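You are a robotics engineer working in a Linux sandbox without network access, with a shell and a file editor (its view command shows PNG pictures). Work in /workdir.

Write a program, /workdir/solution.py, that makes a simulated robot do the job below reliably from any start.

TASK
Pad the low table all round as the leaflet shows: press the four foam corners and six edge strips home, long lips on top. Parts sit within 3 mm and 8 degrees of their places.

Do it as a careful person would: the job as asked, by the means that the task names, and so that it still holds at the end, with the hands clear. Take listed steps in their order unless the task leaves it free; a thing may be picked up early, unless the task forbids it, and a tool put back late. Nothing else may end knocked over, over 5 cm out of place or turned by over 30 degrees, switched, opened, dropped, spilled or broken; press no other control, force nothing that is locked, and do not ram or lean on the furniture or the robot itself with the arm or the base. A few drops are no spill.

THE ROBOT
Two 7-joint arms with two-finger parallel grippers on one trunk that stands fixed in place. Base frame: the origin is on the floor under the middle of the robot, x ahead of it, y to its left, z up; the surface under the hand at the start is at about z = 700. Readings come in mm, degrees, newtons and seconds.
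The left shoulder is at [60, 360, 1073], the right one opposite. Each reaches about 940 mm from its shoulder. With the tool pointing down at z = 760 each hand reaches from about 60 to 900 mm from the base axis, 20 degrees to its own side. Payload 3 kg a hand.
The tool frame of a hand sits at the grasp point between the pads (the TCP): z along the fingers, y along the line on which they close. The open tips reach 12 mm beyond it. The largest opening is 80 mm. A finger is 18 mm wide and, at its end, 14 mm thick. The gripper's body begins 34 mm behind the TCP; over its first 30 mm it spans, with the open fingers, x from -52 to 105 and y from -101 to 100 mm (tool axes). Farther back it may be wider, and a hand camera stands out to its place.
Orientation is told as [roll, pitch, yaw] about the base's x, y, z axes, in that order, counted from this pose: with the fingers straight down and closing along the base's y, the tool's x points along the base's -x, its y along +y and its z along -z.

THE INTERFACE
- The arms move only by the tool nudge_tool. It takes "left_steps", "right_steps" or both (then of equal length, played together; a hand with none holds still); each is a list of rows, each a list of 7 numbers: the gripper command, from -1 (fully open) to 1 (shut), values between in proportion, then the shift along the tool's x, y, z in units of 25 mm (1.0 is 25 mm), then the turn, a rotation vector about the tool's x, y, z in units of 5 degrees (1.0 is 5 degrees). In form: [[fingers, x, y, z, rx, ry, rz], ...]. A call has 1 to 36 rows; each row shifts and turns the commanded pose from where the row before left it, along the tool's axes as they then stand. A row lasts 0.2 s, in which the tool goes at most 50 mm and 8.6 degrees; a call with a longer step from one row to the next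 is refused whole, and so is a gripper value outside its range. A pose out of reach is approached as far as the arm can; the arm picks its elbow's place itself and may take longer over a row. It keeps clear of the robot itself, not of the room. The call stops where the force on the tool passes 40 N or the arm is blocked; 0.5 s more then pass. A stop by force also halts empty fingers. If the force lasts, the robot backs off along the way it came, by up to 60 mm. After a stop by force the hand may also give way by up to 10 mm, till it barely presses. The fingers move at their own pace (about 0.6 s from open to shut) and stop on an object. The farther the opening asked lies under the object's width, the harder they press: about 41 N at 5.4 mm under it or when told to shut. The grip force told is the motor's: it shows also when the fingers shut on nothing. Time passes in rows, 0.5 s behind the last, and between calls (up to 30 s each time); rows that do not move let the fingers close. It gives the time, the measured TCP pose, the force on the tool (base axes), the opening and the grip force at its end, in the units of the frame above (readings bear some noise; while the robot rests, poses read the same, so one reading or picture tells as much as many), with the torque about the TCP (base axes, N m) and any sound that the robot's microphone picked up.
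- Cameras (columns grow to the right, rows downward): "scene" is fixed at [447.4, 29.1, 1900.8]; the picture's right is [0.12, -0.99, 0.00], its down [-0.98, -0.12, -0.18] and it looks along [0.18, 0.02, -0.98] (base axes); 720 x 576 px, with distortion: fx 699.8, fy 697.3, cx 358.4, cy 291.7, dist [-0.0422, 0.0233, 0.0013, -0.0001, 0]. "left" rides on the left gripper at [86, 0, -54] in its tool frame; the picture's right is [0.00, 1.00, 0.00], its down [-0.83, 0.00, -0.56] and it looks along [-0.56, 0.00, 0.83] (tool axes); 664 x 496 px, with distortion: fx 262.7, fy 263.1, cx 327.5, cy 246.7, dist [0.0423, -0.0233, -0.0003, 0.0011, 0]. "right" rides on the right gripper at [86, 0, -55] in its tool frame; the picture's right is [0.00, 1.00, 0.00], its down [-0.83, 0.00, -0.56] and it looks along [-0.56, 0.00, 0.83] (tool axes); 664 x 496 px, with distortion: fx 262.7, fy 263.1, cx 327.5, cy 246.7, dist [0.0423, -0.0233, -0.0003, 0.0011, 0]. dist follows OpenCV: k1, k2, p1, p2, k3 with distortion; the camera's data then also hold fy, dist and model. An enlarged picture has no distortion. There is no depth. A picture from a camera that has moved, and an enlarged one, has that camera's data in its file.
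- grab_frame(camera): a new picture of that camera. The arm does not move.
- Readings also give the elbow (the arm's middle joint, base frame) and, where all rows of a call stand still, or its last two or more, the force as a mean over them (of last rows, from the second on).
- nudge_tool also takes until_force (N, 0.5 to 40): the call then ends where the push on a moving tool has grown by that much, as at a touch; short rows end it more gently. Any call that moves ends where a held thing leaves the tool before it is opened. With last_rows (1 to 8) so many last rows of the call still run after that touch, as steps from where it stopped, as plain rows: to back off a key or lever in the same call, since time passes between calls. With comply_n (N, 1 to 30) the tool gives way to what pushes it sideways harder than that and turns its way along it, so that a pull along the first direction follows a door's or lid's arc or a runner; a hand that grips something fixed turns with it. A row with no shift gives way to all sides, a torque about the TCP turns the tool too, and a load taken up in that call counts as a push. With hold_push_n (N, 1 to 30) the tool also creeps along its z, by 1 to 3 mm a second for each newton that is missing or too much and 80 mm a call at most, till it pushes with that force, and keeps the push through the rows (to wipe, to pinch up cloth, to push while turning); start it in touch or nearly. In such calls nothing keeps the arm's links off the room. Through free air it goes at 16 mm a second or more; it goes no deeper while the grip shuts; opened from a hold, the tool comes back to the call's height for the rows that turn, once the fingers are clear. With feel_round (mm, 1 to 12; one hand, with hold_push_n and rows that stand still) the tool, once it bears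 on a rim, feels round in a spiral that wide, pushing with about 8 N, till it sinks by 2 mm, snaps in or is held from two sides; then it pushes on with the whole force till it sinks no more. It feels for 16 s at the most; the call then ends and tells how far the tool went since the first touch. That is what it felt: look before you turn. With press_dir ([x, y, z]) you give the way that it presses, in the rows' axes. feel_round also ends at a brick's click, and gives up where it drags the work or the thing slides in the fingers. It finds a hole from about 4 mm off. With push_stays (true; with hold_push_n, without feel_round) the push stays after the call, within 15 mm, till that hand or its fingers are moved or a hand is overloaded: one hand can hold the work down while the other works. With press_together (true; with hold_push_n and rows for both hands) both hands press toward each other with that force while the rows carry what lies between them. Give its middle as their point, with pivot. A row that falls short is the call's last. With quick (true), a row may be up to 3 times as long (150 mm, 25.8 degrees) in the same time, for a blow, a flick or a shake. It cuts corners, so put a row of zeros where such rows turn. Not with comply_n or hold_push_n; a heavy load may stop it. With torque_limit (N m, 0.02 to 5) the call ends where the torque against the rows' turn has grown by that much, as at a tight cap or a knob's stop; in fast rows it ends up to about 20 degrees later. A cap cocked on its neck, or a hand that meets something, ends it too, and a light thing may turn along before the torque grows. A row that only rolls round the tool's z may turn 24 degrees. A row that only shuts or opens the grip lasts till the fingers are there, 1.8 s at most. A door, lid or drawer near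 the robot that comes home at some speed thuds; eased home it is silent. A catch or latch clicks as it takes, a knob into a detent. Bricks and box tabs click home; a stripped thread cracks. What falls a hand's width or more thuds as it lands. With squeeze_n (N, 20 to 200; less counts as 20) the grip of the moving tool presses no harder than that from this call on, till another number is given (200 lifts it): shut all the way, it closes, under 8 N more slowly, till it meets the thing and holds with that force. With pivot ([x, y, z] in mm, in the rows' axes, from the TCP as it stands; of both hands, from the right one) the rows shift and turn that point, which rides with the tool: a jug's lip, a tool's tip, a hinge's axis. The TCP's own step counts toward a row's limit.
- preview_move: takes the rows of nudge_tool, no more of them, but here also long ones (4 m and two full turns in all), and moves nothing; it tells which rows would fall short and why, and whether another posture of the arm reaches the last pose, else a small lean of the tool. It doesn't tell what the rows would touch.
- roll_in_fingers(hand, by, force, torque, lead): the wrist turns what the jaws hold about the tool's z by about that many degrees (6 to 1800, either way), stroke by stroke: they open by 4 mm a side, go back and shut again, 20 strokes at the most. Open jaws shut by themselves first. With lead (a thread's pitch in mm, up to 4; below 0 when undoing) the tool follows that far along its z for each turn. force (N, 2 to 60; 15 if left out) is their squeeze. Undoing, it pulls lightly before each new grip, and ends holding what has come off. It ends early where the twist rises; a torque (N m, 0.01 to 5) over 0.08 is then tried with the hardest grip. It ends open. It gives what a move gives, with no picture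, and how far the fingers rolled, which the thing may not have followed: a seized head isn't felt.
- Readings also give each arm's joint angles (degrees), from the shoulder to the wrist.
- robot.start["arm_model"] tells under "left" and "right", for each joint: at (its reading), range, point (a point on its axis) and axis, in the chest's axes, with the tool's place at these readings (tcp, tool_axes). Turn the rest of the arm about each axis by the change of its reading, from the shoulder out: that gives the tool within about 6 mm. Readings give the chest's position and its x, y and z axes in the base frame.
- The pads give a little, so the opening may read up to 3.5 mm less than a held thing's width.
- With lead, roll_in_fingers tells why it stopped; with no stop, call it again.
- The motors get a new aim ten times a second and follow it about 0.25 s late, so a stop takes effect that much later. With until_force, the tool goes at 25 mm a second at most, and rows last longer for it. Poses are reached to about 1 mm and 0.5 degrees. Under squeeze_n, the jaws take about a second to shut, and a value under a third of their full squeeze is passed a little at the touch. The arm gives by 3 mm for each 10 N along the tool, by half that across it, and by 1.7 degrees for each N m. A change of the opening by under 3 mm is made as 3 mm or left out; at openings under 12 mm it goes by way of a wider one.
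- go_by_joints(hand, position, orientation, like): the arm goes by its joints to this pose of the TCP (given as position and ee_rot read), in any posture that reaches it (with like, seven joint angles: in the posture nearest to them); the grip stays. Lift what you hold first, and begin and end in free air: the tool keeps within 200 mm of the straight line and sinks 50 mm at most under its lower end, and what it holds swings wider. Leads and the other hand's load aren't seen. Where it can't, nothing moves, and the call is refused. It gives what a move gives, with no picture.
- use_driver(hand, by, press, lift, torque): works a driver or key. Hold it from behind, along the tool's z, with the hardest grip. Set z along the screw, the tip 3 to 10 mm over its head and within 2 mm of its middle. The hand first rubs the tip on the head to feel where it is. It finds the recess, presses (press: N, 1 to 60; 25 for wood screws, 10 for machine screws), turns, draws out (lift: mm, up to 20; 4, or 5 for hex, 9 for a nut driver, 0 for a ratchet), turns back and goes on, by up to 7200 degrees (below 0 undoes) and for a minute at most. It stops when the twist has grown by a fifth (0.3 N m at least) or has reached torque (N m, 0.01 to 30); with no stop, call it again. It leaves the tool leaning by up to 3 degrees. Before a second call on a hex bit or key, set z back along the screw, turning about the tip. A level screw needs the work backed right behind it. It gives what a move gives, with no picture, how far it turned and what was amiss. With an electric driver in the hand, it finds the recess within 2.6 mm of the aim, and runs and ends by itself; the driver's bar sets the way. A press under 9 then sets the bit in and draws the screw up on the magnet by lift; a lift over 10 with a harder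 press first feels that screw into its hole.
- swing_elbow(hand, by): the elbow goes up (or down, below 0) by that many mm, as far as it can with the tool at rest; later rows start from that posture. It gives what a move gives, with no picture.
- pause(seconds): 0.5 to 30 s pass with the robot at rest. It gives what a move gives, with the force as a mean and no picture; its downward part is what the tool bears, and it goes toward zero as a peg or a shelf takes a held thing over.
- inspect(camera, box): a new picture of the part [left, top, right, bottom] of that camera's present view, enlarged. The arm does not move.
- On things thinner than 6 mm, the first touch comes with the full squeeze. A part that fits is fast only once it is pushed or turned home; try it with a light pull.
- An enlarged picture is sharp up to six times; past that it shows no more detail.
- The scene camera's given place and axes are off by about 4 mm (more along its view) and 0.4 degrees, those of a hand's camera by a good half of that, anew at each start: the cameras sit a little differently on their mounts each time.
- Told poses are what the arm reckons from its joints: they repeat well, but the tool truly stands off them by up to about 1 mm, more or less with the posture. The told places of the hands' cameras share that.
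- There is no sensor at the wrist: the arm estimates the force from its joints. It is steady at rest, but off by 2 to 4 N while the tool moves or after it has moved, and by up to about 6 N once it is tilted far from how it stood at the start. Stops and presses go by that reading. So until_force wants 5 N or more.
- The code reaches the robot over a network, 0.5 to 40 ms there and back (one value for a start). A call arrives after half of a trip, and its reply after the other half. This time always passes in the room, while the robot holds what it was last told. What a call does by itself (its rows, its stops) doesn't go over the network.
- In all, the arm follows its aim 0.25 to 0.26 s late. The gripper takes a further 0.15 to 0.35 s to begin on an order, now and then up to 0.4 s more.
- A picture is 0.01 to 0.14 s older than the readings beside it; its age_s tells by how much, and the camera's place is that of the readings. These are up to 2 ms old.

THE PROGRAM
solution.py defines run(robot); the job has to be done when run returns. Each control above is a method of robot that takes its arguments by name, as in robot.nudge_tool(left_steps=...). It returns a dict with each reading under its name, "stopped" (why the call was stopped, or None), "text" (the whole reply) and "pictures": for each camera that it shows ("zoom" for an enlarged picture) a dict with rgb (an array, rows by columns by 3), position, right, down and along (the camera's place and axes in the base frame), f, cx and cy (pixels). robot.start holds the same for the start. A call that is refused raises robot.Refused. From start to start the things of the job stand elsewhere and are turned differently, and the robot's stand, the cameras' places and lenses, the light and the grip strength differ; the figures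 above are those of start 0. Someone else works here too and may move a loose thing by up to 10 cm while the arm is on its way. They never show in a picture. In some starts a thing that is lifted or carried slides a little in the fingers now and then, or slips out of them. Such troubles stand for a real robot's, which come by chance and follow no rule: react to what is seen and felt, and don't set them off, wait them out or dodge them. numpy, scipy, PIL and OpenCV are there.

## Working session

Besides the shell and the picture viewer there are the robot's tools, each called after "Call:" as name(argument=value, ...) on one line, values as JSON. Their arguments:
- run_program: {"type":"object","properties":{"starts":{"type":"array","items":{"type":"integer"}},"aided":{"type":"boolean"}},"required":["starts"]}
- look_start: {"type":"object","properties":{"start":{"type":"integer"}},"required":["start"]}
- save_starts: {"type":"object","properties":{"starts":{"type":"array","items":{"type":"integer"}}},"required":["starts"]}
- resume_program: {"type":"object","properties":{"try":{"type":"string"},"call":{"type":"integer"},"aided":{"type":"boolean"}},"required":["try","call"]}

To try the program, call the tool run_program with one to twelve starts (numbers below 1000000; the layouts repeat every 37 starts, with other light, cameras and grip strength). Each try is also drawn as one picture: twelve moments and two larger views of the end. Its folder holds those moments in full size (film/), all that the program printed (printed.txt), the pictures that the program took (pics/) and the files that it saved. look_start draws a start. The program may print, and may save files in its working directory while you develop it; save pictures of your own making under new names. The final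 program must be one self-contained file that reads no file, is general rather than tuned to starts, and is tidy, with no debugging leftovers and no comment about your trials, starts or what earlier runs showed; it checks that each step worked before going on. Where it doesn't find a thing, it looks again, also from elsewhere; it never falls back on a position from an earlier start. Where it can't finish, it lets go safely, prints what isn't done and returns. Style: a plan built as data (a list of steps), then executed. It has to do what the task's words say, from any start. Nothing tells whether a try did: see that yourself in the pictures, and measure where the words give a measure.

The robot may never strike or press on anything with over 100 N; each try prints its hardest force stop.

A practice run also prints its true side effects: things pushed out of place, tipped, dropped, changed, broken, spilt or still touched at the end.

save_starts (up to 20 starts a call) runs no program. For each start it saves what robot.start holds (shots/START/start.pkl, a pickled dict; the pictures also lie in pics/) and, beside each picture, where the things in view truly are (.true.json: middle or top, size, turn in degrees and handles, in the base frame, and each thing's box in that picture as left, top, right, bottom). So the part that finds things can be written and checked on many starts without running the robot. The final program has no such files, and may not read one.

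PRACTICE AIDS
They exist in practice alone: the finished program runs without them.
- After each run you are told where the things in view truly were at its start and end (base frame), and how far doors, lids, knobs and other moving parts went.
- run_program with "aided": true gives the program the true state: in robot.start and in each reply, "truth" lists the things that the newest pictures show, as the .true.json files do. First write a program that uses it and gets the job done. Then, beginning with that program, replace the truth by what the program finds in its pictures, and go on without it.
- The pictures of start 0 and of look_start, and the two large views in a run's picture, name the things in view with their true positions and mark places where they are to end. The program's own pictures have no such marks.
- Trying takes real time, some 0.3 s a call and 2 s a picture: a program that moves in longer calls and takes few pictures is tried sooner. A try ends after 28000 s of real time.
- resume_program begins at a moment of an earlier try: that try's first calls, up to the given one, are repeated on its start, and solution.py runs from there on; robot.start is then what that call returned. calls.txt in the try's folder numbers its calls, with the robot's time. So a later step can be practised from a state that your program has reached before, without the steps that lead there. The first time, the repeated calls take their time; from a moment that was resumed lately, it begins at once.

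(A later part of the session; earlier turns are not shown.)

```bash
cd /workdir; cat src/d_things* src/e_sight* src/ee_search*
```

```text
# ---------------------------------------------------------------- the things of the job

class Solid:
    """A union of convex pieces, each given by its corners."""

    def __init__(self, *pieces):
        hulls = [ConvexHull(piece) for piece in pieces]
        planes = [np.unique(hull.equations.round(4), axis=0) for hull in hulls]
        self.planes = np.array([np.resize(each, (max(map(len, planes)), 4)) for each in planes], np.float32)
        self.points = np.vstack([hull.points[hull.vertices] for hull in hulls])
        self.low, self.high = self.points.min(axis=0), self.points.max(axis=0)
        edges = [(hull.points[np.delete(hull.simplices[a], k)], hull.equations[[a, b]])
                 for hull in hulls for (a, k), b in np.ndenumerate(hull.neighbors)
                 if a < b and hull.equations[a, :3] @ hull.equations[b, :3] < 0.99999]
        self.edges, self.sides = map(np.array, zip(*edges))

    def hit(self, eye, rays):
        """How far along each ray the solid begins, and its normal there."""
        depth, normals = np.full(len(rays), np.inf), np.zeros((len(rays), 3))
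        with np.errstate(divide="ignore", invalid="ignore"):
            ends = np.stack([(self.low - eye) / rays, (self.high - eye) / rays])
            near = np.flatnonzero(np.maximum(ends.min(axis=0).max(axis=1), 0) < ends.max(axis=0).min(axis=1))
            slopes = np.tensordot(rays[near].astype(np.float32), self.planes[..., :3], (1, 2))
            crossings = -(self.planes @ np.append(eye, 1).astype(np.float32)) / slopes
        entries = np.where(slopes < 0, crossings, -np.inf)
        inside = entries.max(axis=2)
        inside[(inside > np.where(slopes > 0, crossings, np.inf).min(axis=2)) | (inside < 0)] = np.inf
        piece, each = inside.argmin(axis=1), np.arange(len(near))
        depth[near] = inside[each, piece]
        normals[near] = self.planes[piece, entries[each, piece].argmax(axis=1), :3]
        return depth, normals

    def distance(self, points):
        """About how far each point lies outside."""
        far = np.linalg.norm(np.maximum(np.maximum(self.low - points, points - self.high), 0), axis=-1)
        near = far < 15
        inside = np.tensordot(points[near], self.planes[..., :3], (1, 2)) + self.planes[..., 3]
        far[near] = np.maximum(inside.max(axis=2).min(axis=1), np.where(far[near] > 0, far[near], -np.inf))
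        return far

    def outline(self, eye):
        """The edges on the pieces' outlines as seen from the eye, and the way out of the piece at each."""
        facing = self.sides @ np.append(eye, 1) > 0
        chosen = facing[:, 0] != facing[:, 1]
        return self.edges[chosen], self.sides[chosen, :, :3].sum(axis=1)


# The section of the foam as three convex pieces; the first number grows towards the mouth.
SECTION = [[(-16.5, 5.9), (-14.3, 9.9), (-12.0, 12.8), (-9.8, 14.5), (-7.0, 15.9), (-3.7, 16.8), (0.3, 17.2),
            (4.2, 17.0), (8.5, 16.4), (12.4, 15.1), (16.5, 12.3), (17.2, 10.2), (15.9, 8.1), (13.8, 6.5), (8.6, 5.9)],
           [(-16.5, 5.9), (-17.2, 0.0), (-16.7, -5.9), (-6.5, -5.9), (-6.5, 5.9)],
           [(-16.7, -5.9), (-16.0, -9.6), (-14.2, -13.5), (-12.5, -16.1), (-10.4, -17.2), (2.1, -17.2), (3.6, -16.1),
            (5.0, -14.1), (5.7, -11.1), (5.0, -8.8), (3.3, -7.0), (1.0, -5.9)]]
FOAM = 34.4
STRIP_LENGTH, LEG_LENGTH = 139.0, 66.0
CORNER_TIP = -37.7
TOP_SIZE, TOP_ROUNDING = np.array([391.0, 250.5, 11.6]), 13.0
TABLE_HEIGHT = 146.0


def corner_piece(section, leg):
    """One convex piece of one leg, from its end face round to the mitre."""
    bend, points = 10.9, []
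    for u, z in section:
        inset = u + FOAM / 2
        points.append((LEG_LENGTH, inset, z))
        if inset >= bend:
            points.append((inset, inset, z))
        else:
            points += [(bend - (bend - inset) * np.sin(a), bend - (bend - inset) * np.cos(a), z)
                       for a in np.radians([0, 22.5, 45])]
    return apply(shift(CORNER_TIP) @ turn("z", 45), np.array(points) * (1, -1, 1)) * (1, leg, 1)


def table_top():
    arc = np.radians(np.linspace(0, 90, 5))
    quarter = TOP_SIZE[:2] / 2 - TOP_ROUNDING + TOP_ROUNDING * np.c_[np.cos(arc), np.sin(arc)]
    quarter = np.c_[quarter, np.full(5, TOP_SIZE[2] / 2)]
    return Solid(np.vstack([quarter * signs for signs in itertools.product((1, -1), repeat=3)]))


SOLIDS = {"strip": Solid(*[[(u, y * STRIP_LENGTH / 2, z) for u, z in piece for y in (1, -1)] for piece in SECTION]),
          "corner": Solid(*[corner_piece(piece, leg) for piece in SECTION for leg in (1, -1)]),
          "table": table_top(),
          "legs": Solid(box_points((-150, -85, TOP_SIZE[2] / 2 - TABLE_HEIGHT), (150, 85, 0), 300)),
          "floor": Solid(box_points((300, -2000, -100), (2000, 2000, 0), 4000))}


@dataclass(eq=False)
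class Thing:
    """Something with a pose, which counts from what carries it: a hand, the table or the room."""
    kind: str
    pose: np.ndarray
    carrier: object = None
    width: float = 1.0  # between the fingers, before they squash it

    @property
    def colour(self):
        return {"table": "yellow", "strip": "pink", "corner": "pink"}.get(self.kind)

    @property
    def solid(self):
        return SOLIDS[self.kind]

    @property
    def place(self):
        return self.pose if self.carrier is None else self.carrier.pose @ self.pose


# ---------------------------------------------------------------- seeing

PINK = np.array([0.29, 0.03])  # the foam's log red/green and log green/blue
FINGER = Solid(box_points((-9.5, -0.5, -8), (9.5, 15, 10), 99),
               np.vstack([box_points((-10, 4, -8), (10, 16, -5), 99), box_points((-11, 8, -36), (11, 28, -22), 99)]))
PALM = Solid(box_points((-14, -104, -70), (14, 104, -34), 999))


@dataclass(eq=False)
class Camera:
    """What has been learned about a camera: how its mount is off, and its colour cast."""
    pose: np.ndarray = field(default_factory=shift)
    cast: np.ndarray = field(default_factory=lambda: np.zeros(2))


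class View:
    """A picture without distortion, and where the robot was when it was taken."""

    def __init__(self, picture, camera, hands, owner):
        self.camera, self.owner = camera, owner
        self.focal = np.array([picture["f"], picture.get("fy", picture["f"])])
        self.centre = np.array([picture["cx"], picture["cy"]])
        matrix = np.r_[np.c_[np.diag(self.focal), self.centre], [[0, 0, 1]]]
        self.size = np.array(picture["rgb"].shape[1::-1])
        maps = cv2.initUndistortRectifyMap(matrix, np.array(picture["dist"]), None, matrix, self.size, cv2.CV_32FC1)
        self.rgb = cv2.remap(np.float32(picture["rgb"]), *maps, cv2.INTER_LINEAR, borderMode=cv2.BORDER_REPLICATE)
        self.told = shift(*picture["position"])
        self.told[:3, :3] = Rotation.from_matrix(np.c_[picture["right"], picture["down"], picture["along"]]).as_matrix()
        self.tools = {hand: hand.pose for hand in hands}
        self.openings = {hand: hand.opening for hand in hands}
        self.beads = np.vstack([np.c_[hand.arm.spheres(hand.joints)[0], hand.arm.beads[:, 3]]
                                for hand in hands if hand is not owner])
        self.classify()

    def chroma(self):
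        logs = np.log(cv2.GaussianBlur(self.rgb, (0, 0), 0.7) + 4)
        return logs[..., :2] - logs[..., 1:]

    def learn_cast(self):
        """Takes the camera's colour cast from the bright foam in this picture."""
        chroma, bright = self.chroma(), self.rgb[..., 0]
        foam = (chroma[..., 0] - chroma[..., 1] > 0.13) & (chroma[..., 0] > 0.16) & (bright > 70)
        foam = cv2.erode(np.uint8(foam), np.ones((5, 5))) > 0
        if foam.sum() > 400:
            self.camera.cast = np.median(chroma[foam & (bright > np.median(bright[foam]))], axis=0) - PINK
            self.classify()

    def classify(self):
        """How much each pixel, from 0 to 1, has the foam's and the table's colour."""
        gains = np.float32(np.exp([-self.camera.cast[0], 0, self.camera.cast[1]]))
        red, green, blue = np.moveaxis(cv2.GaussianBlur(self.rgb, (0, 0), 0.8) * gains, 2, 0)
        pink = red - green - 0.8 * np.maximum(green - blue, 0)
        foam = pink[pink > 0.12 * green + 5]
        pink /= 0.8 * np.median(foam) if len(foam) > 200 else 0.2 * green.mean() + 4
        overexposed = self.rgb[..., 0] > 243
        for _ in range(12):
            pink = np.where(overexposed, cv2.dilate(pink, np.ones((5, 5))), pink)
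        yellow = np.minimum(green - blue - 0.8 * np.maximum(red - green, 0), 4 * (red - green) + 0.2 * green) / (0.2 * green + 6)
        shaded_yellow = np.minimum(np.log((green + 4) / (blue + 4)) - 0.36, np.log((red + 4) / (green + 4))) / 0.16
        self.colours = {"pink": np.clip(pink, 0, 1), "yellow": np.clip(np.maximum(yellow, shaded_yellow), 0, 1)}

    @property
    def pose(self):
        return self.told @ self.camera.pose

    def frame_of(self, thing):
        """Where the thing was, in the camera's frame."""
        if thing.carrier in self.tools:
            squash = np.diag([1, min(1, (self.openings[thing.carrier] + 2) / thing.width), 1, 1])
            return inverse(self.pose) @ self.tools[thing.carrier] @ squash @ thing.pose
        return inverse(self.pose) @ thing.place

    def pixels(self, points):
        """Where points of the camera's frame show."""
        return self.centre + self.focal * points[..., :2] / np.maximum(points[..., 2:], 1)

    def rays(self, pixels):
        return np.c_[(pixels - self.centre) / self.focal, np.ones(len(pixels))]

    def inside(self, pixels, margin=10):
        return ((pixels > margin) & (pixels < self.size - 1 - margin)).all(axis=-1)

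    def read(self, image, pixels):
        grid = np.float32(pixels).reshape(len(pixels), -1, 2)
        values = [cv2.remap(image, grid[k:k + 30000], None, cv2.INTER_LINEAR) for k in range(0, len(grid), 30000)]
        return np.concatenate(values).reshape(pixels.shape[:-1] + image.shape[2:])

    def robot_depth(self, rays):
        """How far along each ray the robot itself gets in the way."""
        centres = apply(inverse(self.pose), self.beads[:, :3])
        along = unit(rays) @ centres.T
        covered = ((centres ** 2).sum(axis=1) - along ** 2 < (self.beads[:, 3] + 8) ** 2) & (along > 0)
        depth = np.where(covered, along - self.beads[:, 3], np.inf).min(axis=1) / np.linalg.norm(rays, axis=1)
        if self.owner:
            tool, half = inverse(self.pose) @ self.tools[self.owner], self.openings[self.owner] / 2
            for solid, frame in ((PALM, tool), (FINGER, tool @ shift(y=half)),
                                 (FINGER, tool @ turn("z", 180) @ shift(y=half))):
                depth = np.minimum(depth, cast(solid, frame, rays)[0])
        return depth

    def render(self, pixels, things):
        """For each pixel: the depth, the number of the thing that shows (-1 for none) and its normal."""
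        rays = self.rays(pixels)
        hits = [cast(thing.solid, self.frame_of(thing), rays) for thing in things]
        depths, normals = map(np.array, zip(*hits))
        first, each = depths.argmin(axis=0), np.arange(len(rays))
        return depths[first, each], np.where(np.isfinite(depths[first, each]), first, -1), normals[first, each]

    def outline(self, thing, things):
        """Points of the thing where its colour should end in this picture, and the way across that edge."""
        frame = self.frame_of(thing)
        edges, outward = thing.solid.outline(np.linalg.inv(frame)[:3, 3])
        marks = np.cumsum(np.linalg.norm(edges[:, 1] - edges[:, 0], axis=1))
        along = np.arange(0.5, marks[-1], 3.0 if thing.kind == "table" else 2.0)
        edge = np.searchsorted(marks, along)
        way = unit(edges[edge, 1] - edges[edge, 0])
        points = edges[edge, 1] - way * (marks[edge] - along)[:, None]
        seen = apply(frame, points)
        pixels = self.pixels(seen)
        across = unit(self.pixels(apply(frame, points + 0.1 * way)) - pixels) @ [[0, 1], [-1, 0]]
        across *= np.sign(((self.pixels(apply(frame, points + 0.1 * outward[edge])) - pixels) * across).sum(axis=1))[:, None]
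        keep = np.flatnonzero((seen[:, 2] > 15) & self.inside(pixels, 12))
        keep = keep[np.unique((pixels[keep] // 4) @ (1, 999), return_index=True)[1]]
        if len(keep):
            probes = np.vstack([pixels[keep] + offset * across[keep] for offset in (-3, -0.7, 1, 3.5)])
            depth, shown, _ = self.render(probes, things)
            shown = shown.reshape(4, -1)
            alike = np.array([other.colour == thing.colour for other in things] + [False])
            front = depth.reshape(4, -1)[2:] > seen[keep, 2] - 15
            free = self.robot_depth(self.rays(probes)).reshape(4, -1) > seen[keep, 2] + 25
            keep = keep[(shown[:2] == things.index(thing)).all(axis=0) & ~alike[shown[2:]].any(axis=0)
                        & front.all(axis=0) & free.all(axis=0)]
        return points[keep], across[keep]

    def find_edges(self, pixels, across, colour, reach):
        """How far across each pixel the colour really ends, and whether it was found to end."""
        steps = np.arange(-reach - 3, reach + 4)
        line = self.read(self.colours[colour], pixels[:, None] + steps[:, None] * across[:, None])
        sums = line[:, :-2] + line[:, 1:-1] + line[:, 2:]
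        fall = (sums[:, :-4] - sums[:, 4:]) / 3
        best = (fall * np.exp(-0.5 * (steps[3:-3] / (1.5 * reach)) ** 2)).argmax(axis=1)
        offset = steps[3:-3][best].astype(float)
        fall, before = fall[np.arange(len(best)), best], sums[np.arange(len(best)), best] / 3
        found = (fall > np.maximum(0.5 * before, 0.25)) & self.inside(pixels + offset[:, None] * across)
        for span in (3.0, 2.0):
            fine = offset[:, None] + np.linspace(-span, span, 13)
            line = self.read(self.rgb, pixels[:, None] + fine[..., None] * across[:, None]) ** 1.6
            change = (np.diff(line, axis=1) ** 2).sum(axis=2) + 1e-6
            offset = (change * (fine[:, 1:] + fine[:, :-1]) / 2).sum(axis=1) / change.sum(axis=1)
        return offset, found


def cast(solid, frame, rays):
    back = np.linalg.inv(frame)
    depth, normals = solid.hit(back[:3, 3], rays @ back[:3, :3].T)
    return depth, normals @ frame[:3, :3].T


def pixel_slope(view, seen, across):
    """How many pixels each point goes across its edge for a millimetre along each of the camera's axes."""
    slope = across * view.focal / seen[:, 2:]
    return np.c_[slope, -(slope * seen[:, :2]).sum(axis=1) / seen[:, 2]]


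def match_edges(view, thing, things, reach):
    """Points of the thing's outline, and for each the line in the picture on which it should lie."""
    points, across = view.outline(thing, things)
    if not len(points):
        return points, across, np.zeros(0), 0
    pixels = view.pixels(apply(view.frame_of(thing), points))
    offset, found = view.find_edges(pixels, across, thing.colour, reach)
    return points[found], across[found], ((pixels * across).sum(axis=1) + offset)[found], len(points)


def fit(doubts, views, things, reaches=(12, 6, 3, 2)):
    """Moves things and camera mounts until the outlines lie on the pictures' edges.

    doubts gives, for each that may move, how far it may be off along and about its own axes.
    Returns the share of the outlines that then fit, and how many points that are.
    """
    free = list(doubts)
    first = [item.pose for item in free]
    weights = np.concatenate([1 / np.r_[doubt[:3], np.radians(doubt[3:])] for doubt in doubts.values()])
    moving = [thing for thing in things if thing.colour and (thing in doubts or thing.carrier in doubts)]
    for reach in reaches:
        matches = [(view, thing, *match_edges(view, thing, things, reach)) for view in views for thing in moving]
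        for _ in range(3):
            rows = [np.diag(weights)]
            errors = [weights * np.concatenate([untwist(inverse(a) @ item.pose) for a, item in zip(first, free)])]
            good = 0
            for view, thing, points, across, lines, _ in matches:
                seen = apply(view.frame_of(thing), points)
                error = (view.pixels(seen) * across).sum(axis=1) - lines
                slope = pixel_slope(view, seen, across)
                row = np.zeros((len(points), len(weights)))
                for k, item in enumerate(free):
                    if item in (thing, thing.carrier, view.camera):
                        frame, sign = (shift(), -1) if item is view.camera else (view.frame_of(item), 1)
                        local = sign * slope @ frame[:3, :3]
                        row[:, 6 * k:6 * k + 6] = np.c_[local, np.cross(apply(inverse(frame), seen), local)]
                trust = 0.5 / np.sqrt(1 + (3 * error / reach) ** 2)
                rows.append(row * trust[:, None])
                errors.append(error * trust)
                good += int((np.abs(error) < np.maximum(1.2, 0.7 * view.focal[0] / seen[:, 2])).sum())
            step = np.linalg.lstsq(np.vstack(rows), -np.concatenate(errors), rcond=None)[0]
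            for k, item in enumerate(free):
                item.pose = item.pose @ twist(step[6 * k:6 * k + 6])
    return good / max(sum(match[-1] for match in matches), 1), good


# Straight pieces of the outline of a wide open finger, on the face that the camera sees (tool y, z).
FINGER_OUTLINE = [((44.0, 9.2), (52.5, 9.2)), ((54.5, 7.0), (54.5, -4.5)), ((56.8, -8.4), (66.0, -21.4))]


def align_camera(view):
    """Finds where a hand's camera sits from the open fingers against the table's top; tells whether they fit."""
    ends = np.array([[(9.0, side * y, z) for y, z in line] for line in FINGER_OUTLINE for side in (1, -1)])
    points = np.linspace(ends[:, 0], ends[:, 1], 10).reshape(-1, 3)
    inward = np.cross(np.tile(unit(ends[:, 1] - ends[:, 0]), (10, 1)), (1, 0, 0)) * np.sign(points[:, 1:2])
    for reach in (18, 18, 8, 3, 2):
        tool = inverse(view.pose) @ view.tools[view.owner]
        seen = apply(tool, points)
        pixels = view.pixels(seen)
        along = unit(view.pixels(apply(tool, points + 0.1 * np.cross(inward, (1, 0, 0)))) - pixels)
        across = along @ [[0, 1], [-1, 0]]
        across *= np.sign(((view.pixels(apply(tool, points + 0.1 * inward)) - pixels) * across).sum(axis=1))[:, None]
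        offset, found = view.find_edges(pixels, across, "yellow", reach)
        slope = pixel_slope(view, seen, across)
        step = least_squares(lambda x: np.r_[(slope @ x + offset)[found], x / 20], np.zeros(3), loss="soft_l1").x
        view.camera.pose = view.camera.pose @ shift(*step)
    return (found & (np.abs(offset) < 1)).mean() > 0.7


# ---------------------------------------------------------------- searching

CELL = 4.0
CELLS = np.stack(np.meshgrid(np.arange(220, 1040, CELL), np.arange(-680, 760, CELL), indexing="ij"), axis=-1)


def from_above(views, colour, level, things):
    """A map of a level plane: 1 where the pictures show the colour, -1 where they do not, 0 where it is hidden."""
    cells = np.c_[CELLS.reshape(-1, 2), np.full(CELLS[..., 0].size, level)]
    votes, voters = np.zeros(len(cells)), np.zeros(len(cells))
    for view in views:
        seen = apply(inverse(view.pose), cells)
        pixels = view.pixels(seen)
        shown = np.flatnonzero(view.inside(pixels) & (seen[:, 2] > 50))
        shown = shown[view.robot_depth(view.rays(pixels[shown])) > seen[shown, 2]]
        if things:
            shown = shown[view.render(pixels[shown], things)[0] > seen[shown, 2] + 20]
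        weight = 1 / seen[shown, 2] ** 2
        votes[shown] += weight * (2 * view.read(view.colours[colour], pixels[shown]) - 1)
        voters[shown] += weight
    return np.float32(votes / np.maximum(voters, 1e-12)).reshape(CELLS.shape[:2])


def matches(chart, solid, level):
    """The places on the map where the solid's outline from above fits, the best first."""
    size = int(np.linalg.norm(solid.high) / CELL) + 7
    cells = CELL * np.mgrid[-size:size + 1, -size:size + 1].reshape(2, -1).T
    yaws = np.arange(0, 360, 240 / size)
    scores = []
    for yaw in yaws:
        depth = cast(solid, shift(z=1e4) @ turn("z", yaw), np.c_[cells / 1e4, np.ones(len(cells))])[0]
        inside = np.float32(np.isfinite(depth)).reshape(2 * size + 1, -1)
        around = cv2.dilate(inside, np.ones((11, 11))) - cv2.dilate(inside, np.ones((5, 5)))
        scores.append(cv2.filter2D(chart, -1, 0.6 * inside / inside.sum() - 0.4 * around / around.sum()))
    yaws, scores = yaws[np.argmax(scores, axis=0)], np.max(scores, axis=0)
    while scores.max() > 0.4:
        spot = np.unravel_index(scores.argmax(), scores.shape)
        yield shift(*CELLS[spot], level) @ turn("z", yaws[spot])
        scores[np.linalg.norm(CELLS - CELLS[spot], axis=2) < 32] = 0
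```

```bash
cd /workdir; cat src/f_routes* src/g_grips* src/h_choices* src/i_room*
```

```text
# ---------------------------------------------------------------- keeping clear

def spread_over(poses, points):
    """The points of a frame at each of its poses."""
    poses = np.asarray(poses).reshape(-1, 4, 4)
    return np.einsum("nij,pj->npi", poses[:, :3, :3], points) + poses[:, None, :3, 3]


def apply_each(poses, point):
    return spread_over(poses, [point])[:, 0]


def room_for(points, things, radii=0.0):
    """For each row of points, the least distance to any of the things."""
    room = np.full(len(points), 1e3)
    for thing in things:
        room = np.minimum(room, (thing.solid.distance(apply(inverse(thing.place), points)) - radii).min(axis=1))
    return room


def room_for_arm(arm, poses, joints, things):
    """The least distance of the gripper's body and of the arm's links from the things."""
    links = arm.beads[:, 3] > 45
    return np.minimum(room_for(spread_over(poses, HAND_SHELL), things),
                      room_for(arm.spheres(joints)[:, links], things, arm.beads[links, 3]))


def room_between(arm, joints, other, other_joints):
    """The least distance between two arms, for each pair of their postures."""
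    theirs = other.spheres(other_joints)
    radii = arm.beads[:, 3, None] + np.tile(other.beads[:, 3], len(theirs))
    return np.array([(cdist(mine, theirs.reshape(-1, 3)) - radii).min(axis=0).reshape(len(theirs), -1).min(axis=1)
                     for mine in arm.spheres(joints)])


def swing(start, goal, long_way):
    """Poses from start to goal, turning about the upright either way round."""
    first, last = heading(start[:3, 1]), heading(goal[:3, 1])
    yaw = wrap(last - first)
    yaw -= 360 * np.sign(yaw) * long_way
    unturned = shift(*goal[:3, 3]) @ turn("z", -yaw) @ shift(*-goal[:3, 3]) @ goal
    length, angle = gap(start, unturned)
    count = int(np.ceil(max(length / 40, (abs(yaw) + angle) / 8, 1)))
    way = [between(start, unturned, (k + 1) / count) for k in range(count)]
    for k, pose in enumerate(way):
        pose[:3, :3] = turn("z", yaw * (k + 1) / count)[:3, :3] @ pose[:3, :3]
    return way


def follow(arm, way, joints):
    """The postures along a way, or None where the arm cannot follow it."""
    postures = []
    for pose in way:
        joints, there = arm.solve(pose, joints, rounds=6)
        if not there[0] or arm.slack(joints)[0] < 3:
            return None
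        postures.append(joints[0])
    return np.array(postures)


def routes(arm, start, goal, cruise):
    """Ways up from the start, across and down to the goal, the plainest first."""
    side = arm.points[0] * (1, 0.9, 1) + (430, 0, 0)
    for extra, detour in ((0, False), (-40, False), (90, False), (0, True), (200, False), (120, True)):
        up, over = (raised(pose, max(cruise + extra - pose[2, 3], 0)) for pose in (start, goal))
        for long_way in (False, True):
            across = swing(up, over, long_way)
            if detour:
                middle = across[len(across) // 2]
                middle = shift(*(side - middle[:3, 3]) * (1, 1, 0)) @ middle
                across = swing(up, middle, False) + swing(middle, over, False)
            yield divide([start, up], 35, 8) + across + divide([over, goal], 35, 8)


def plan_route(hand, goal, cruise, things):
    """A way to the goal that keeps the arm and its load off the things and the other arm, or None."""
    other = hand.body.other(hand)
    held = [thing for thing in things if thing.carrier is hand]
    others = [thing for thing in things if thing.carrier is not hand]
    load = np.vstack([finger_shell(hand.asked)] + [apply(thing.pose, thing.solid.points) for thing in held])
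    for way in routes(hand.arm, hand.pose, goal, cruise):
        poses = [hand.pose] + way
        joints = follow(hand.arm, poses, hand.joints)
        if joints is not None:
            rooms = (room_between(hand.arm, joints, other.arm, other.joints)[:, 0],
                     room_for_arm(hand.arm, poses, joints, others), room_for(spread_over(poses, load), others))
            if all(room.min() > min(20, room[0] - 4, room[-1] - 4) for room in rooms) and rooms[0][-1] > 8:
                return way
    return None


# ---------------------------------------------------------------- grips and seats

BEST_LEAN = {"strip": 20, "corner": 9}
SQUEEZE = {"strip": 9.5, "corner": 13.0}  # how far the fingers squash the foam


@dataclass(eq=False)
class Grip:
    pose: np.ndarray  # of the tool, in the guard's frame
    width: float
    cost: float


def grip_on(kind, lean, rake, flip, leg=1, tip=7.0):
    """A grip from above whose finger on the open side stays over the table's top.

    A strip is taken across, a corner between the end of one leg and the back of the other.  The hand
    leans outwards, so that the pads face each other through the foam, and may be raked sideways.
    """
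    frame = shift() if kind == "strip" else shift(CORNER_TIP) @ turn("z", 45 * leg) @ shift(y=-20 * leg)
    tool = turn("y", -lean) @ turn("x", -rake * flip) @ turn("z", 90 * flip) @ FINGERS_DOWN
    across = turn("y", -lean)[:3, 0]
    points = apply(inverse(frame), SOLIDS[kind].points)
    back, front = (points @ across).min(), (points @ across).max()
    width = front - back
    tool = shift(*across * (back + front) / 2) @ tool
    fingers = apply(tool, finger_shell(width - 6.5))
    lowest = fingers[fingers @ across > (back + front) / 2, 2].min()
    tool = shift(*turn("y", -lean)[:3, 2] * (tip - lowest) / np.cos(np.radians(lean))) @ tool
    return Grip(frame @ tool, width, (rake / 30) ** 2 + ((lean - BEST_LEAN[kind]) / 15) ** 2)


GRIPS = {"strip": [grip_on("strip", lean, rake, flip, tip=6.3)
                   for lean in (13, 20, 28) for rake in (-15, 0, 15, 30) for flip in (1, -1)],
         "corner": [grip_on("corner", 9, rake, flip, leg)
                    for rake in (-10, 0, 15, 30) for flip in (1, -1) for leg in (1, -1)]}


@dataclass(eq=False)
class Seat:
    name: str
    kind: str
    pose: np.ndarray  # of the guard, in the table's frame

    def at(self, table, out=0.0, up=0.0):
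        return table.pose @ self.pose @ shift(-out, 0, up)


def leaflet():
    """The seats in the leaflet's order."""
    x, y = TOP_SIZE[:2] / 2 - 6.0
    inset = -CORNER_TIP / np.sqrt(2) - FOAM / 2
    ends = (("one", 1), ("the other", -1))

    def corners(title, side):
        return [Seat(f"{name} corner of the {title} long side", "corner",
                     shift(end * (x - inset), side * (y - inset)) @ turn("z", heading((-end, -side))))
                for name, end in ends]

    def long_strips(title, side):
        return [Seat(f"{name} strip of the {title} long side", "strip",
                     shift(end * (STRIP_LENGTH / 2 + 0.4), side * y) @ turn("z", -90 * side)) for name, end in ends]

    short_strips = [Seat(f"the strip of {name} short side", "strip", shift(end * x) @ turn("z", 90 + 90 * end))
                    for name, end in ends]
    return (corners("first", -1) + long_strips("first", -1) + corners("second", 1) + short_strips
            + long_strips("second", 1))


# ---------------------------------------------------------------- choosing

OUTSIDE = {"strip": 40.0, "corner": 34.0}  # how far from its seat a guard comes down to the table's height
OUT_OF_QUESTION = 1e3
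NEAREST_FOOT = 365.0  # no foot of the table is set down nearer to the robot, where the bench ends


def ease(hand, poses, things, opening=None):
    """Postures for these tool poses, and how awkward or tight each is."""
    poses = np.asarray(poses).reshape(-1, 4, 4)
    joints, cost = np.zeros((len(poses), 7)), np.full(len(poses), np.inf)
    near = np.linalg.norm(apply_each(poses, (0, 0, -207)) - hand.arm.points[0], axis=1) < 830
    if near.any():
        joints[near], cost[near] = hand.arm.reach(poses[near])
    near = np.isfinite(cost)
    if near.any():
        room = room_for_arm(hand.arm, poses[near], joints[near], things)
        if opening is not None:
            room = np.minimum(room, 10 + room_for(spread_over(poses[near], finger_shell(opening)), things))
        cost[near] += np.where(room < 5, np.inf, (np.maximum(16 - room, 0) / 10) ** 2)
    return joints, cost


def backdrop_poses(hand, table):
    """Tool poses in which the hand's camera sees the open fingers against the table's top, the easiest first."""
    options = list(itertools.product((-60, 0, 60), (-30, 0, 30), range(-90, 91, 15), (28, 12)))
    poses = np.array([shift(*apply(table.pose, (x, y, 0))) @ turn("z", yaw) @ turn("y", pitch) @ FINGERS_DOWN
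                      @ shift(68, 0, -43) for x, y, yaw, pitch in options])
    rims = [(0, y, z) for y in (-70, 70) for z in (-22, 14)]
    eyes, rims = np.split(spread_over(inverse(table.pose) @ poses, [(86, 0, -54), *rims]), [1], axis=1)
    behind = eyes + (rims - eyes) * eyes[..., 2:] / (eyes - rims)[..., 2:]
    beyond = np.maximum(np.abs(behind[..., :2]) - TOP_SIZE[:2] / 2, 0).sum(axis=(1, 2))
    cost = ease(hand, poses, [table], 80)[1] + (beyond / 40) ** 2
    cost += [(np.hypot(x, y) / 300) ** 2 + (yaw / 300) ** 2 for x, y, yaw, _ in options]
    return [poses[k] for k in np.argsort(cost) if np.isfinite(cost[k])]


class Holds:
    """The ways in which a hand can press the table down, with its shut fingers well inside the table's feet."""

    def __init__(self, hand, table, things=()):
        spots = [(x, y, 0) for x in (-120, -45, 45, 120) for y in (-65, 65)] + [(-120, 0, 0), (120, 0, 0)]
        options = list(itertools.product(spots, range(0, 360, 30), (-14, 4, 22)))
        tools = [turn("z", yaw) @ turn("y", lean) @ FINGERS_DOWN for _, yaw, lean in options]
        heights = TOP_SIZE[2] / 2 - spread_over(tools, finger_shell(0))[..., 2].min(axis=1)
        poses = np.array([table.pose @ shift(x, y, z) @ tool for ((x, y, _), *_), z, tool in zip(options, heights, tools)])
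        joints, cost = ease(hand, poses, things, 0)
        cost += [(lean / 35) ** 2 + (spot[0] / 220) ** 2 + (spot[1] / 130) ** 2 for spot, _, lean in options]
        usable = cost < 1.8
        self.hand, self.poses, self.joints, self.cost = hand, poses[usable], joints[usable], cost[usable]
        self.spots = np.array([spot for spot, *_ in options])[usable]

    def rate(self, seat, worker, postures):
        """For each posture of the working arm, how bad each hold is."""
        aside = apply(inverse(seat.pose), self.spots)[:, 1]
        room = room_between(worker.arm, postures, self.hand.arm, self.joints)
        return self.cost + (aside / 80) ** 2 + np.where(room < 14, np.inf, (np.maximum(65 - room, 0) / 28) ** 2)


def rate_seat(hand, seat, table, holds=None):
    """For each grip, how hard it is to bring a guard to this seat while the other hand holds the table."""
    stops = [seat.at(table), seat.at(table, OUTSIDE[seat.kind]), seat.at(table, OUTSIDE[seat.kind], 80)]
    joints, cost = ease(hand, [stop @ grip.pose for stop in stops for grip in GRIPS[seat.kind]], [table])
    cost = cost.reshape(len(stops), -1).max(axis=0)
    usable = np.flatnonzero(np.isfinite(cost))
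    if holds and len(usable):
        low, _, high = joints.reshape(len(stops), -1, 7)[:, usable]
        worst = np.maximum(holds.rate(seat, hand, low), holds.rate(seat, hand, high))
        cost[usable] += worst.min(axis=1, initial=np.inf) / 3
    return cost


def rate_pick(hand, guard, things):
    """For each grip, how hard it is to take this guard from where it lies."""
    grips = GRIPS[guard.kind]
    things = [thing for thing in things if thing is not guard] + [floor_under(guard)]
    poses = [raised(guard.pose @ grip.pose, height) for grip in grips for height in (0, 45, 90, 135)]
    cost = ease(hand, poses, things, min(80, grips[0].width + 14))[1].reshape(len(grips), -1).max(axis=1)
    return cost + [grip.cost for grip in grips]


def floor_under(guard):
    return Thing("floor", shift(z=apply(guard.pose, guard.solid.points)[:, 2].min()))


def share_out(hands, seats, guards, table, picks):
    """Gives each seat a guard, a hand and a grip so that all of them go as easily as may be.

    picks(seat, hand, guard) rates the grips on a guard.  Returns (cost, hand, guard, grip) for each seat.
    """
    options = {}
    holds = {hand: Holds(hand.body.other(hand), table) for hand in hands}
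    for seat, hand in itertools.product(seats, hands):
        at_seat = rate_seat(hand, seat, table, holds[hand])
        for guard in guards:
            if guard.kind == seat.kind:
                cost = np.minimum(at_seat + picks(seat, hand, guard), OUT_OF_QUESTION)
                option = cost.min(), hand, guard, GRIPS[guard.kind][cost.argmin()]
                options[seat, guard] = min(option, options.get((seat, guard), option), key=lambda each: each[0])
    nothing = (OUT_OF_QUESTION, None, None, None)
    costs = [[options.get((seat, guard), nothing)[0] for guard in guards] for seat in seats]
    given = dict(zip(*linear_sum_assignment(np.reshape(costs, (len(seats), len(guards))))))
    return [options.get((seat, guards[given[k]]), nothing) if k in given else nothing for k, seat in enumerate(seats)]


def bearing_poses(table, padded):
    """Poses of the left and the right hand in which the table's top rests between their slanted fingers."""
    quarter = max(range(4), key=lambda k: (table @ turn("z", 90 * k))[1, 0])
    rim = shift(8.5, 0, -9.6) if padded else shift(-3.5, 0, -TOP_SIZE[2] / 2)
    hand = shift(TOP_SIZE[quarter % 2] / 2) @ rim @ turn("y", 25) @ turn("z", 180) @ FINGERS_DOWN @ shift(9, 0, 2)
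    return [table @ turn("z", 90 * quarter + half_turn) @ hand for half_turn in (0, 180)]


def moved(pose, by, yaw):
    return shift(*(pose[:3, 3] + by)) @ turn("z", yaw) @ shift(*-pose[:3, 3]) @ pose


def out_of_place(pose, home):
    return np.linalg.norm((pose - home)[:2, 3]) > 45 or abs(wrap(heading(pose[:, 0]) - heading(home[:, 0]))) > 27


def best_work_place(hands, seats, guards, table):
    """The pose nearest to the table's own in which all its seats are within easy reach."""
    def bother(move):
        nearer, yaw = move
        return 0.3 * any(move) + 0.4 * (nearer > 45) + (nearer / 250) ** 2 + (yaw / 70) ** 2

    best = np.inf, table.pose
    for move in sorted(itertools.product((0, 20, 40, 65, 90, 120, 150), (0, 12, -12, 23, -23)), key=bother):
        if bother(move) >= best[0]:
            break
        there = Thing("table", moved(table.pose, (-move[0], 0, 0), move[1]))
        far = max((seat for seat in seats if seat.kind == "strip"), key=lambda seat: seat.at(there)[0, 3])
        if bother(move) + min(rate_seat(hand, far, there).min() for hand in hands) - 0.9 >= best[0]:
            continue
        things = [there, Thing("legs", shift(), there)]
        if any(move) and apply(there.pose, SOLIDS["legs"].points)[:, 0].min() < NEAREST_FOOT:
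            continue
        picks = {(hand, guard): rate_pick(hand, guard, things) for hand in hands for guard in guards}
        costs = [cost for cost, *_ in share_out(hands, seats, guards, there, lambda _, *pair: picks[pair])]
        total = bother(move) + np.linalg.norm(np.maximum(np.subtract(costs, 1.0), 0))
        if any(move):
            total += sum(ease(hand, pose, [])[1][0] / 4 for hand, pose in zip(hands, bearing_poses(there.pose, False)))
            total += OUT_OF_QUESTION * any(room_for(spread_over(g.pose, g.solid.points), things)[0] < 25 for g in guards)
        best = min(best, (total, there.pose), key=lambda each: each[0])
    return best[1]


# ---------------------------------------------------------------- what the robot knows of the room

BENCH = 700.0
WANTED = {"strip": 6, "corner": 4}
# The ways in which a guard can lie, the upright one first.
RESTS = {"strip": [turn("z", yaw) @ turn("y", roll) for roll in (0, 62, -90) for yaw in (0, 180)],
         "corner": [shift(), turn("x", 180)]}


class Room:
    def __init__(self, body):
        self.body = body
        self.cameras = {hand: Camera() for hand in body.hands}
        self.table = None
        self.guards = []

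    @property
    def things(self):
        return [self.table, Thing("legs", shift(), self.table), *self.guards] if self.table else []

    def carried_by(self, carrier):
        return [guard for guard in self.guards if guard.carrier is carrier]

    def missing(self, kind):
        return WANTED[kind] - sum(guard.kind == kind for guard in self.guards)

    def look(self, hand):
        picture = self.body.call("grab_frame", camera=hand.name)["pictures"][hand.name]
        return View(picture, self.cameras[hand], self.body.hands, hand)

    def refit(self, thing, views, doubt, reaches=(12, 6, 3, 2)):
        """Corrects the thing's pose by the pictures; leaves it and tells so if they do not show it there."""
        before = thing.pose
        share, count = fit({thing: doubt}, views, self.things, reaches)
        if share < 0.5 or count < 20:
            thing.pose = before
            return False
        return True

    def find_table(self, views):
        known = self.table is not None
        self.table = self.table or Thing("table", shift(z=BENCH + TABLE_HEIGHT))
        if known and self.refit(self.table, views, (10, 10, 5, 3, 3, 5), (20, 10, 5, 3, 2)):
            return True
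        before = self.table.pose
        chart = from_above(views, "yellow", before[2, 3], [])
        for pose in itertools.islice(matches(chart, self.table.solid, before[2, 3]), 3):
            self.table.pose = pose @ turn("z", 180 * (pose[:3, 0] @ before[:3, 0] < 0))
            if self.refit(self.table, views, (30, 30, 20, 8, 8, 8), (25, 12, 6, 3, 2)):
                return True
        self.table.pose = before
        self.table = self.table if known else None
        return False

    def find_guards(self, views):
        """Looks for the missing guards round the table's feet and on its top."""
        top = self.table.pose[2, 3] + TOP_SIZE[2] / 2
        for ground, kind in itertools.product((top - TABLE_HEIGHT + 4, top), WANTED):
            if self.missing(kind):
                chart = from_above(views, "pink", ground + FOAM / 2, self.things)
                for pose in matches(chart, SOLIDS[kind], ground + FOAM / 2):
                    if self.missing(kind):
                        self.identify(kind, pose, views)

    def identify(self, kind, pose, views):
        """Tries each way of lying at this place, and takes the guard on if one of them fits."""
        best, found = 0.62, None
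        for rest in RESTS[kind]:
            guard = Thing(kind, pose @ rest)
            share, count = fit({guard: (12, 12, 12, 4, 4, 12)}, views, self.things + [guard], (8, 4, 2))
            share -= 0.25 * (rest[2, 2] < 1)
            alone = room_for(spread_over(guard.pose, 0.7 * guard.solid.points), self.guards)[0] > 0
            if share > best and count >= 25 and alone:
                best, found = share, guard
        if found:
            self.guards.append(found)
        return found
```

```bash
cd /workdir; cat src/j_job*
```

```text
# ---------------------------------------------------------------- the job

# Places for the left hand's camera (mirrored for the right one), with the hand's yaw and pitch.
LOOKOUTS = [((600, 350, 1220), 0, 24), ((740, 480, 1130), -80, 14), ((520, 250, 1200), -50, 40),
            ((480, 430, 1120), -30, 5)]
LIP_OVER = {"strip": 18.0, "corner": 23.0}  # how far out the long lip lies over the top, the short one not yet under it
HOLD_FORCE, FIRMEST_PUSH = 27.0, 27.0


def lookout(hand, eye, yaw, pitch):
    side = hand.arm.side
    return shift(*np.multiply(eye, (1, side, 1))) @ turn("z", yaw * side) @ turn("y", pitch) @ FINGERS_DOWN @ shift(-86, 0, 54)


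class Job:
    def __init__(self, robot):
        self.body = Body(robot)
        self.hands = self.body.hands
        self.room = Room(self.body)
        self.seats = leaflet()
        self.filled = {}
        self.holder = None
        self.home = None

    @property
    def table(self):
        return self.room.table

    @property
    def loose(self):
        return self.room.carried_by(None)

    @property
    def open_seats(self):
        return [seat for seat in self.seats if seat not in self.filled]

    # ---- getting about

    def check(self, arrived):
        if not arrived:
            raise Trouble(self.body.reading["stopped"])

    def move(self, hand, *poses, **options):
        self.check(hand.go(*poses, **options))

    def travel(self, hand, goal, may_shoo=True):
        if hand is self.holder:
            self.let_table_go()
        cruise = self.table.pose[2, 3] + 95 if self.table else BENCH + 400
        way = plan_route(hand, goal, cruise, self.room.things)
        if way is None and may_shoo:
            self.park(self.body.other(hand))
            way = plan_route(hand, goal, cruise, self.room.things)
        if way is None:
            raise Trouble(f"the {hand.name} hand has no free way")
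        self.check(self.body.play({hand: way}))

    def park(self, hand):
        side = hand.arm.side
        self.travel(hand, shift(470, 520 * side, 1080) @ turn("z", -65 * side) @ FINGERS_DOWN, may_shoo=False)

    # ---- looking round

    def look_round(self, places):
        """Takes pictures from one lookout after the other until the table and all guards are found."""
        views = []
        for place in places:
            for hand in self.hands:
                hand.asked = hand.asked if self.room.carried_by(hand) else 80
                self.travel(hand, lookout(hand, *place))
            views += [self.room.look(hand) for hand in self.hands]
            yield views

    def survey(self):
        for views in self.look_round(LOOKOUTS):
            for view in views[-2:]:
                view.learn_cast()
            if self.room.find_table(views):
                break
        else:
            raise Trouble("the table is nowhere to be seen")
        views = views + [self.align(hand) for hand in self.hands]
        mounts = {camera: (0.3,) * 6 for camera in self.room.cameras.values()}
        fit({self.table: (10, 10, 10, 4, 4, 4), **mounts}, views, self.room.things)
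        self.home = self.table.pose
        self.room.find_guards(views)
        fit({**{thing: (5, 5, 5, 1.5, 1.5, 3) for thing in [self.table, *self.loose]}, **mounts}, views, self.room.things, (4, 2))
        if any(map(self.room.missing, WANTED)):
            self.search()

    def align(self, hand):
        """Shows the camera its own open fingers against the table's top."""
        for pose in backdrop_poses(hand, self.table)[:3]:
            self.travel(hand, pose)
            view = self.room.look(hand)
            aligned = align_camera(view)
            self.park(hand)
            if aligned:
                return view
            view.camera.pose = shift()
        raise Trouble(f"the {hand.name} camera does not see its own fingers")

    def search(self):
        """Finds the table and the loose guards anew."""
        self.room.guards = [guard for guard in self.room.guards if guard.carrier]
        for views in self.look_round(LOOKOUTS):
            if self.room.find_table(views):
                self.room.find_guards(views)
                if not any(map(self.room.missing, WANTED)):
                    return

    # ---- carrying the table

    def carry_table(self, goal, padded):
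        """Lifts the table between both hands and sets it down at the goal."""
        poses = bearing_poses(self.table.pose, padded)
        outward = [unit((pose - self.table.pose)[:3, 3] * (1, 1, 0)) for pose in poses]
        for hand, pose, way in zip(self.hands, poses, outward):
            hand.asked = 70
            self.travel(hand, shift(*20 * way + 70 * UP) @ pose)
        before = self.table.pose
        if not self.room.find_table([self.room.look(hand) for hand in self.hands]) or gap(before, self.table.pose)[0] > 8:
            raise Trouble("the table is not where it was")
        for hand, pose, way in zip(self.hands, poses, outward):
            self.move(hand, shift(*20 * way) @ pose, step=8, until_force=12)
        unloaded = [hand.force for hand in self.hands]
        try:
            self.both([shift(*-21.5 * way) for way in outward], step=3)
            if min((hand.force - free) @ way for hand, free, way in zip(self.hands, unloaded, outward)) < 4:
                raise Trouble("the hands have not met the table's edges")
            self.both([shift(z=30)] * 2, step=5)
            across = goal @ inverse(self.table.pose)
            self.both([across] * 2, step=8, pivot=self.table.pose)
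            self.table.pose = goal
            outward = [across[:3, :3] @ way for way in outward]
            self.both([shift(z=-46)] * 2, step=4)
        finally:
            self.both([shift(*22 * way) for way in outward], step=3)
            self.both([shift(z=130)] * 2, step=30)
        if not self.room.find_table([self.room.look(hand) for hand in self.hands]):
            raise Trouble("the table is not where it was set down")

    def both(self, motions, step, pivot=shift()):
        """Moves both hands at once, each by its motion in the base frame."""
        count = int(np.ceil(max(gap(hand.pose, motion @ hand.pose)[0] for hand, motion in zip(self.hands, motions)) / step))
        self.check(self.body.play({
            hand: [between(pivot, motion @ pivot, (k + 1) / count) @ inverse(pivot) @ hand.pose for k in range(count)]
            for hand, motion in zip(self.hands, motions)}))

    def bring_within_reach(self):
        goal = best_work_place(self.hands, self.open_seats, self.loose, self.table)
        if max(gap(goal, self.table.pose)) > 1:
            self.carry_table(goal, padded=False)

    def put_table_back(self):
        if not self.open_seats and out_of_place(self.table.pose, self.home):
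            yaw = wrap(heading(self.home[:, 0]) - heading(self.table.pose[:, 0]))
            self.carry_table(moved(self.table.pose, (self.home - self.table.pose)[:3, 3] * (1, 1, 0), yaw), padded=True)
            if out_of_place(self.table.pose, self.home):
                raise Trouble("the table is not back in its place")

    # ---- holding the table down

    def hold_table(self, worker, seat, in_hand):
        """Has the other hand press the table down, clear of the worker's way to the seat."""
        hand, out = self.body.other(worker), OUTSIDE[seat.kind]
        work = [seat.at(self.table, *stop) @ inverse(in_hand) for stop in ((0, 0), (out, 0), (out, 80))]
        holds = Holds(hand, self.table, self.loose)
        cost = holds.rate(seat, worker, worker.arm.reach(work)[0]).max(axis=0)
        if not np.isfinite(cost.min(initial=np.inf)):
            raise Trouble("there is no room to hold the table down")
        good_enough = holds.poses[cost < cost.min() + 0.6]
        if not (hand is self.holder and any(np.less(gap(hand.pose, pose), (12, 4)).all() for pose in good_enough)):
            self.touch_table(hand, inverse(self.table.pose) @ holds.poses[cost.argmin()])
        for _ in range(3):
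            if hand.force @ UP > 0.7 * HOLD_FORCE:
                return
            hand.stay(5, hold_push_n=HOLD_FORCE, press_dir=list(-hand.pose[2, :3]), push_stays=True)
        raise Trouble("the table is not held down")

    def touch_table(self, hand, spot):
        hand.asked = 0
        self.travel(hand, raised(self.table.pose @ spot, 90))
        self.follow_table([self.room.look(hand)], 25)
        self.move(hand, raised(self.table.pose @ spot, 25), raised(self.table.pose @ spot, 6))
        self.holder = hand
        if hand.go(raised(self.table.pose @ spot, -12), step=0.7, until_force=6):
            raise Trouble("the holding hand has not met the table")

    def let_table_go(self):
        hand, self.holder = self.holder, None
        hand.go(raised(hand.pose, 10), step=2.5)
        self.move(hand, raised(hand.pose, 40))

    def follow_table(self, views, within):
        before = self.table.pose
        if not self.room.find_table(views) or gap(before, self.table.pose)[0] > within:
            raise Trouble("the table is not where it was")

    # ---- taking a guard

    def choose(self, seat):
        fixed = [thing for thing in self.room.things if thing not in self.loose]
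        now = {pair: rate_pick(*pair, self.room.things) for pair in itertools.product(self.hands, self.loose)}
        later = {pair: rate_pick(*pair, fixed) for pair in now}
        seats = self.open_seats
        cost, *choice = share_out(self.hands, seats, self.loose, self.table,
                                  lambda each, *pair: (now if each is seat else later)[pair])[seats.index(seat)]
        if cost >= OUT_OF_QUESTION:
            raise Trouble(f"no {seat.kind} can be brought there")
        return choice

    def confirm(self, guard, views):
        if not self.room.refit(guard, views, (8, 8, 4, 1.5, 1.5, 6)):
            self.room.guards.remove(guard)
            raise Trouble(f"the {guard.kind} is not where it was")

    def fetch(self, seat):
        hand, guard, grip = self.choose(seat)
        hand.asked = min(80, grip.width + 14)
        self.travel(hand, raised(guard.pose @ grip.pose, 135))
        views = [self.room.look(hand)]
        self.confirm(guard, views)
        self.hold_table(hand, seat, inverse(grip.pose))
        self.travel(hand, raised(guard.pose @ grip.pose, 135))
        self.move(hand, raised(guard.pose @ grip.pose, 35))
        self.confirm(guard, views + [self.room.look(hand)])
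        goal = guard.pose @ grip.pose
        self.move(hand, raised(goal, 22), goal, step=5, until_force=10)
        hand.settle(goal)
        hand.open_to(grip.width - SQUEEZE[guard.kind])
        self.body.wait(1.5)
        guard.carrier, guard.pose, guard.width = hand, inverse(grip.pose), grip.width
        self.move(hand, raised(hand.pose, 20), step=5)
        self.move(hand, raised(hand.pose, 70))
        self.feel_grip(guard)
        return guard

    def grips(self, hand):
        for _ in range(3):
            if hand.read("gripper_force") > 0.7:
                return True
            self.body.wait(0.5)
        return False

    def feel_grip(self, guard):
        if not self.grips(guard.carrier):
            raise Trouble(f"the {guard.kind} is not in the fingers")

    def check_grip(self, guard, view):
        self.feel_grip(guard)
        self.room.refit(guard, [view], (3, 3, 3, 6, 6, 6), (20, 10, 5, 3, 2))

    # ---- pressing it on

    def aim(self, guard, seat, out, up):
        return seat.at(self.table, out, up) @ inverse(guard.pose)

    def line_up(self, guard, seat):
        """Brings the long lip over the table's top, correcting by a picture at each stop."""
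        hand, out = guard.carrier, OUTSIDE[seat.kind]
        self.travel(hand, self.aim(guard, seat, out, 80))
        self.hold_table(hand, seat, guard.pose)
        views = [self.room.look(self.holder), self.room.look(hand)]
        self.check_grip(guard, views[-1])
        self.follow_table(views, 15)
        pressed = self.table.pose
        for stop in ((out, 25), (out, 2.5), (out - 11, 2.5), (LIP_OVER[seat.kind], 2.5)):
            self.move(hand, self.aim(guard, seat, *stop), step=5 if stop[1] < 9 else 12, until_force=10)
            if stop[1] < 9:
                hand.settle(self.aim(guard, seat, *stop), until_force=10)
            views.append(self.room.look(hand))
            self.check_grip(guard, views[-1])
            self.table.pose = pressed
            if not self.room.refit(self.table, views, (4, 4, 1.5, 0.5, 0.5, 1.5)):
                raise Trouble("the table has moved")

    def rest_on_top(self, hand, goal):
        """Lowers the long lip until it bears lightly on the table's top."""
        free, up = hand.force, self.table.pose[:3, 2]
        hand.go(goal, step=1, until_force=10)
        for _ in range(4):
            lacking = 4.0 - (hand.force - free) @ up
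            if abs(lacking) < 2.2:
                break
            hand.go(shift(*-0.28 * lacking * up) @ hand.pose)
        return free

    def push_home(self, hand, goal, way, free):
        """Pushes to the goal and on until a snap is heard or the push is firm; tells whether it snapped."""
        self.body.sounds.clear()
        hand.go(shift(*((goal - hand.pose)[:3, 3] @ way - 9) * way) @ hand.pose, step=1.5, until_force=12)
        for _ in range(20):
            if self.snapped or (free - hand.force) @ way > FIRMEST_PUSH or (hand.pose - goal)[:3, 3] @ way > 6:
                break
            hand.go(shift(*1.5 * way) @ hand.pose, step=0.8)
        return self.snapped

    @property
    def snapped(self):
        return any("snap" in sound for sound in self.body.sounds)

    def pad(self, seat):
        held = [guard for hand in self.hands for guard in self.room.carried_by(hand)]
        guard = held[0] if held else self.fetch(seat)
        hand = guard.carrier
        self.line_up(guard, seat)
        free = self.rest_on_top(hand, self.aim(guard, seat, LIP_OVER[seat.kind], 0))
        way = seat.at(self.table)[:3, 0]
        if not self.push_home(hand, self.aim(guard, seat, 0, 0), way, free):
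            hand.go(shift(*-(OUTSIDE[seat.kind] - 10) * way) @ hand.pose, step=4)
            raise Trouble(f"the {seat.kind} has not snapped on")
        hand.open_to(guard.width + 12)
        guard.carrier, guard.pose = self.table, seat.pose
        self.filled[seat] = guard
        self.move(hand, raised(hand.pose, 70), step=15)
        self.room.refit(guard, [self.room.look(hand)], (2, 2, 2, 3, 3, 3))
        guard.pose = seat.pose

    # ---- ending a step that went wrong, and the job

    def recover(self):
        if self.holder:
            self.let_table_go()
        for hand in self.hands:
            if not self.grips(hand):
                self.room.guards = [guard for guard in self.room.guards if guard.carrier is not hand]
        if self.table and any(map(self.room.missing, WANTED)):
            self.search()

    def withdraw(self):
        for hand in self.hands:
            self.park(hand)


def run(robot):
    job = Job(robot)
    plan = [("find the table and the guards", job.survey, ()),
            ("bring the table within reach", job.bring_within_reach, ()),
            *((f"press on {seat.name}", job.pad, (seat,)) for seat in job.seats),
            ("put the table back", job.put_table_back, ()),
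            ("take the hands away", job.withdraw, ())]
    for number, (what, step, arguments) in enumerate(plan):
        for attempt in range(4):
            try:
                if attempt:
                    job.recover()
                step(*arguments)
                break
            except Trouble as trouble:
                print(f"{what}: {trouble}")
        else:
            print("Not done:", "; ".join(what for what, *_ in plan[number:]))
            return
```

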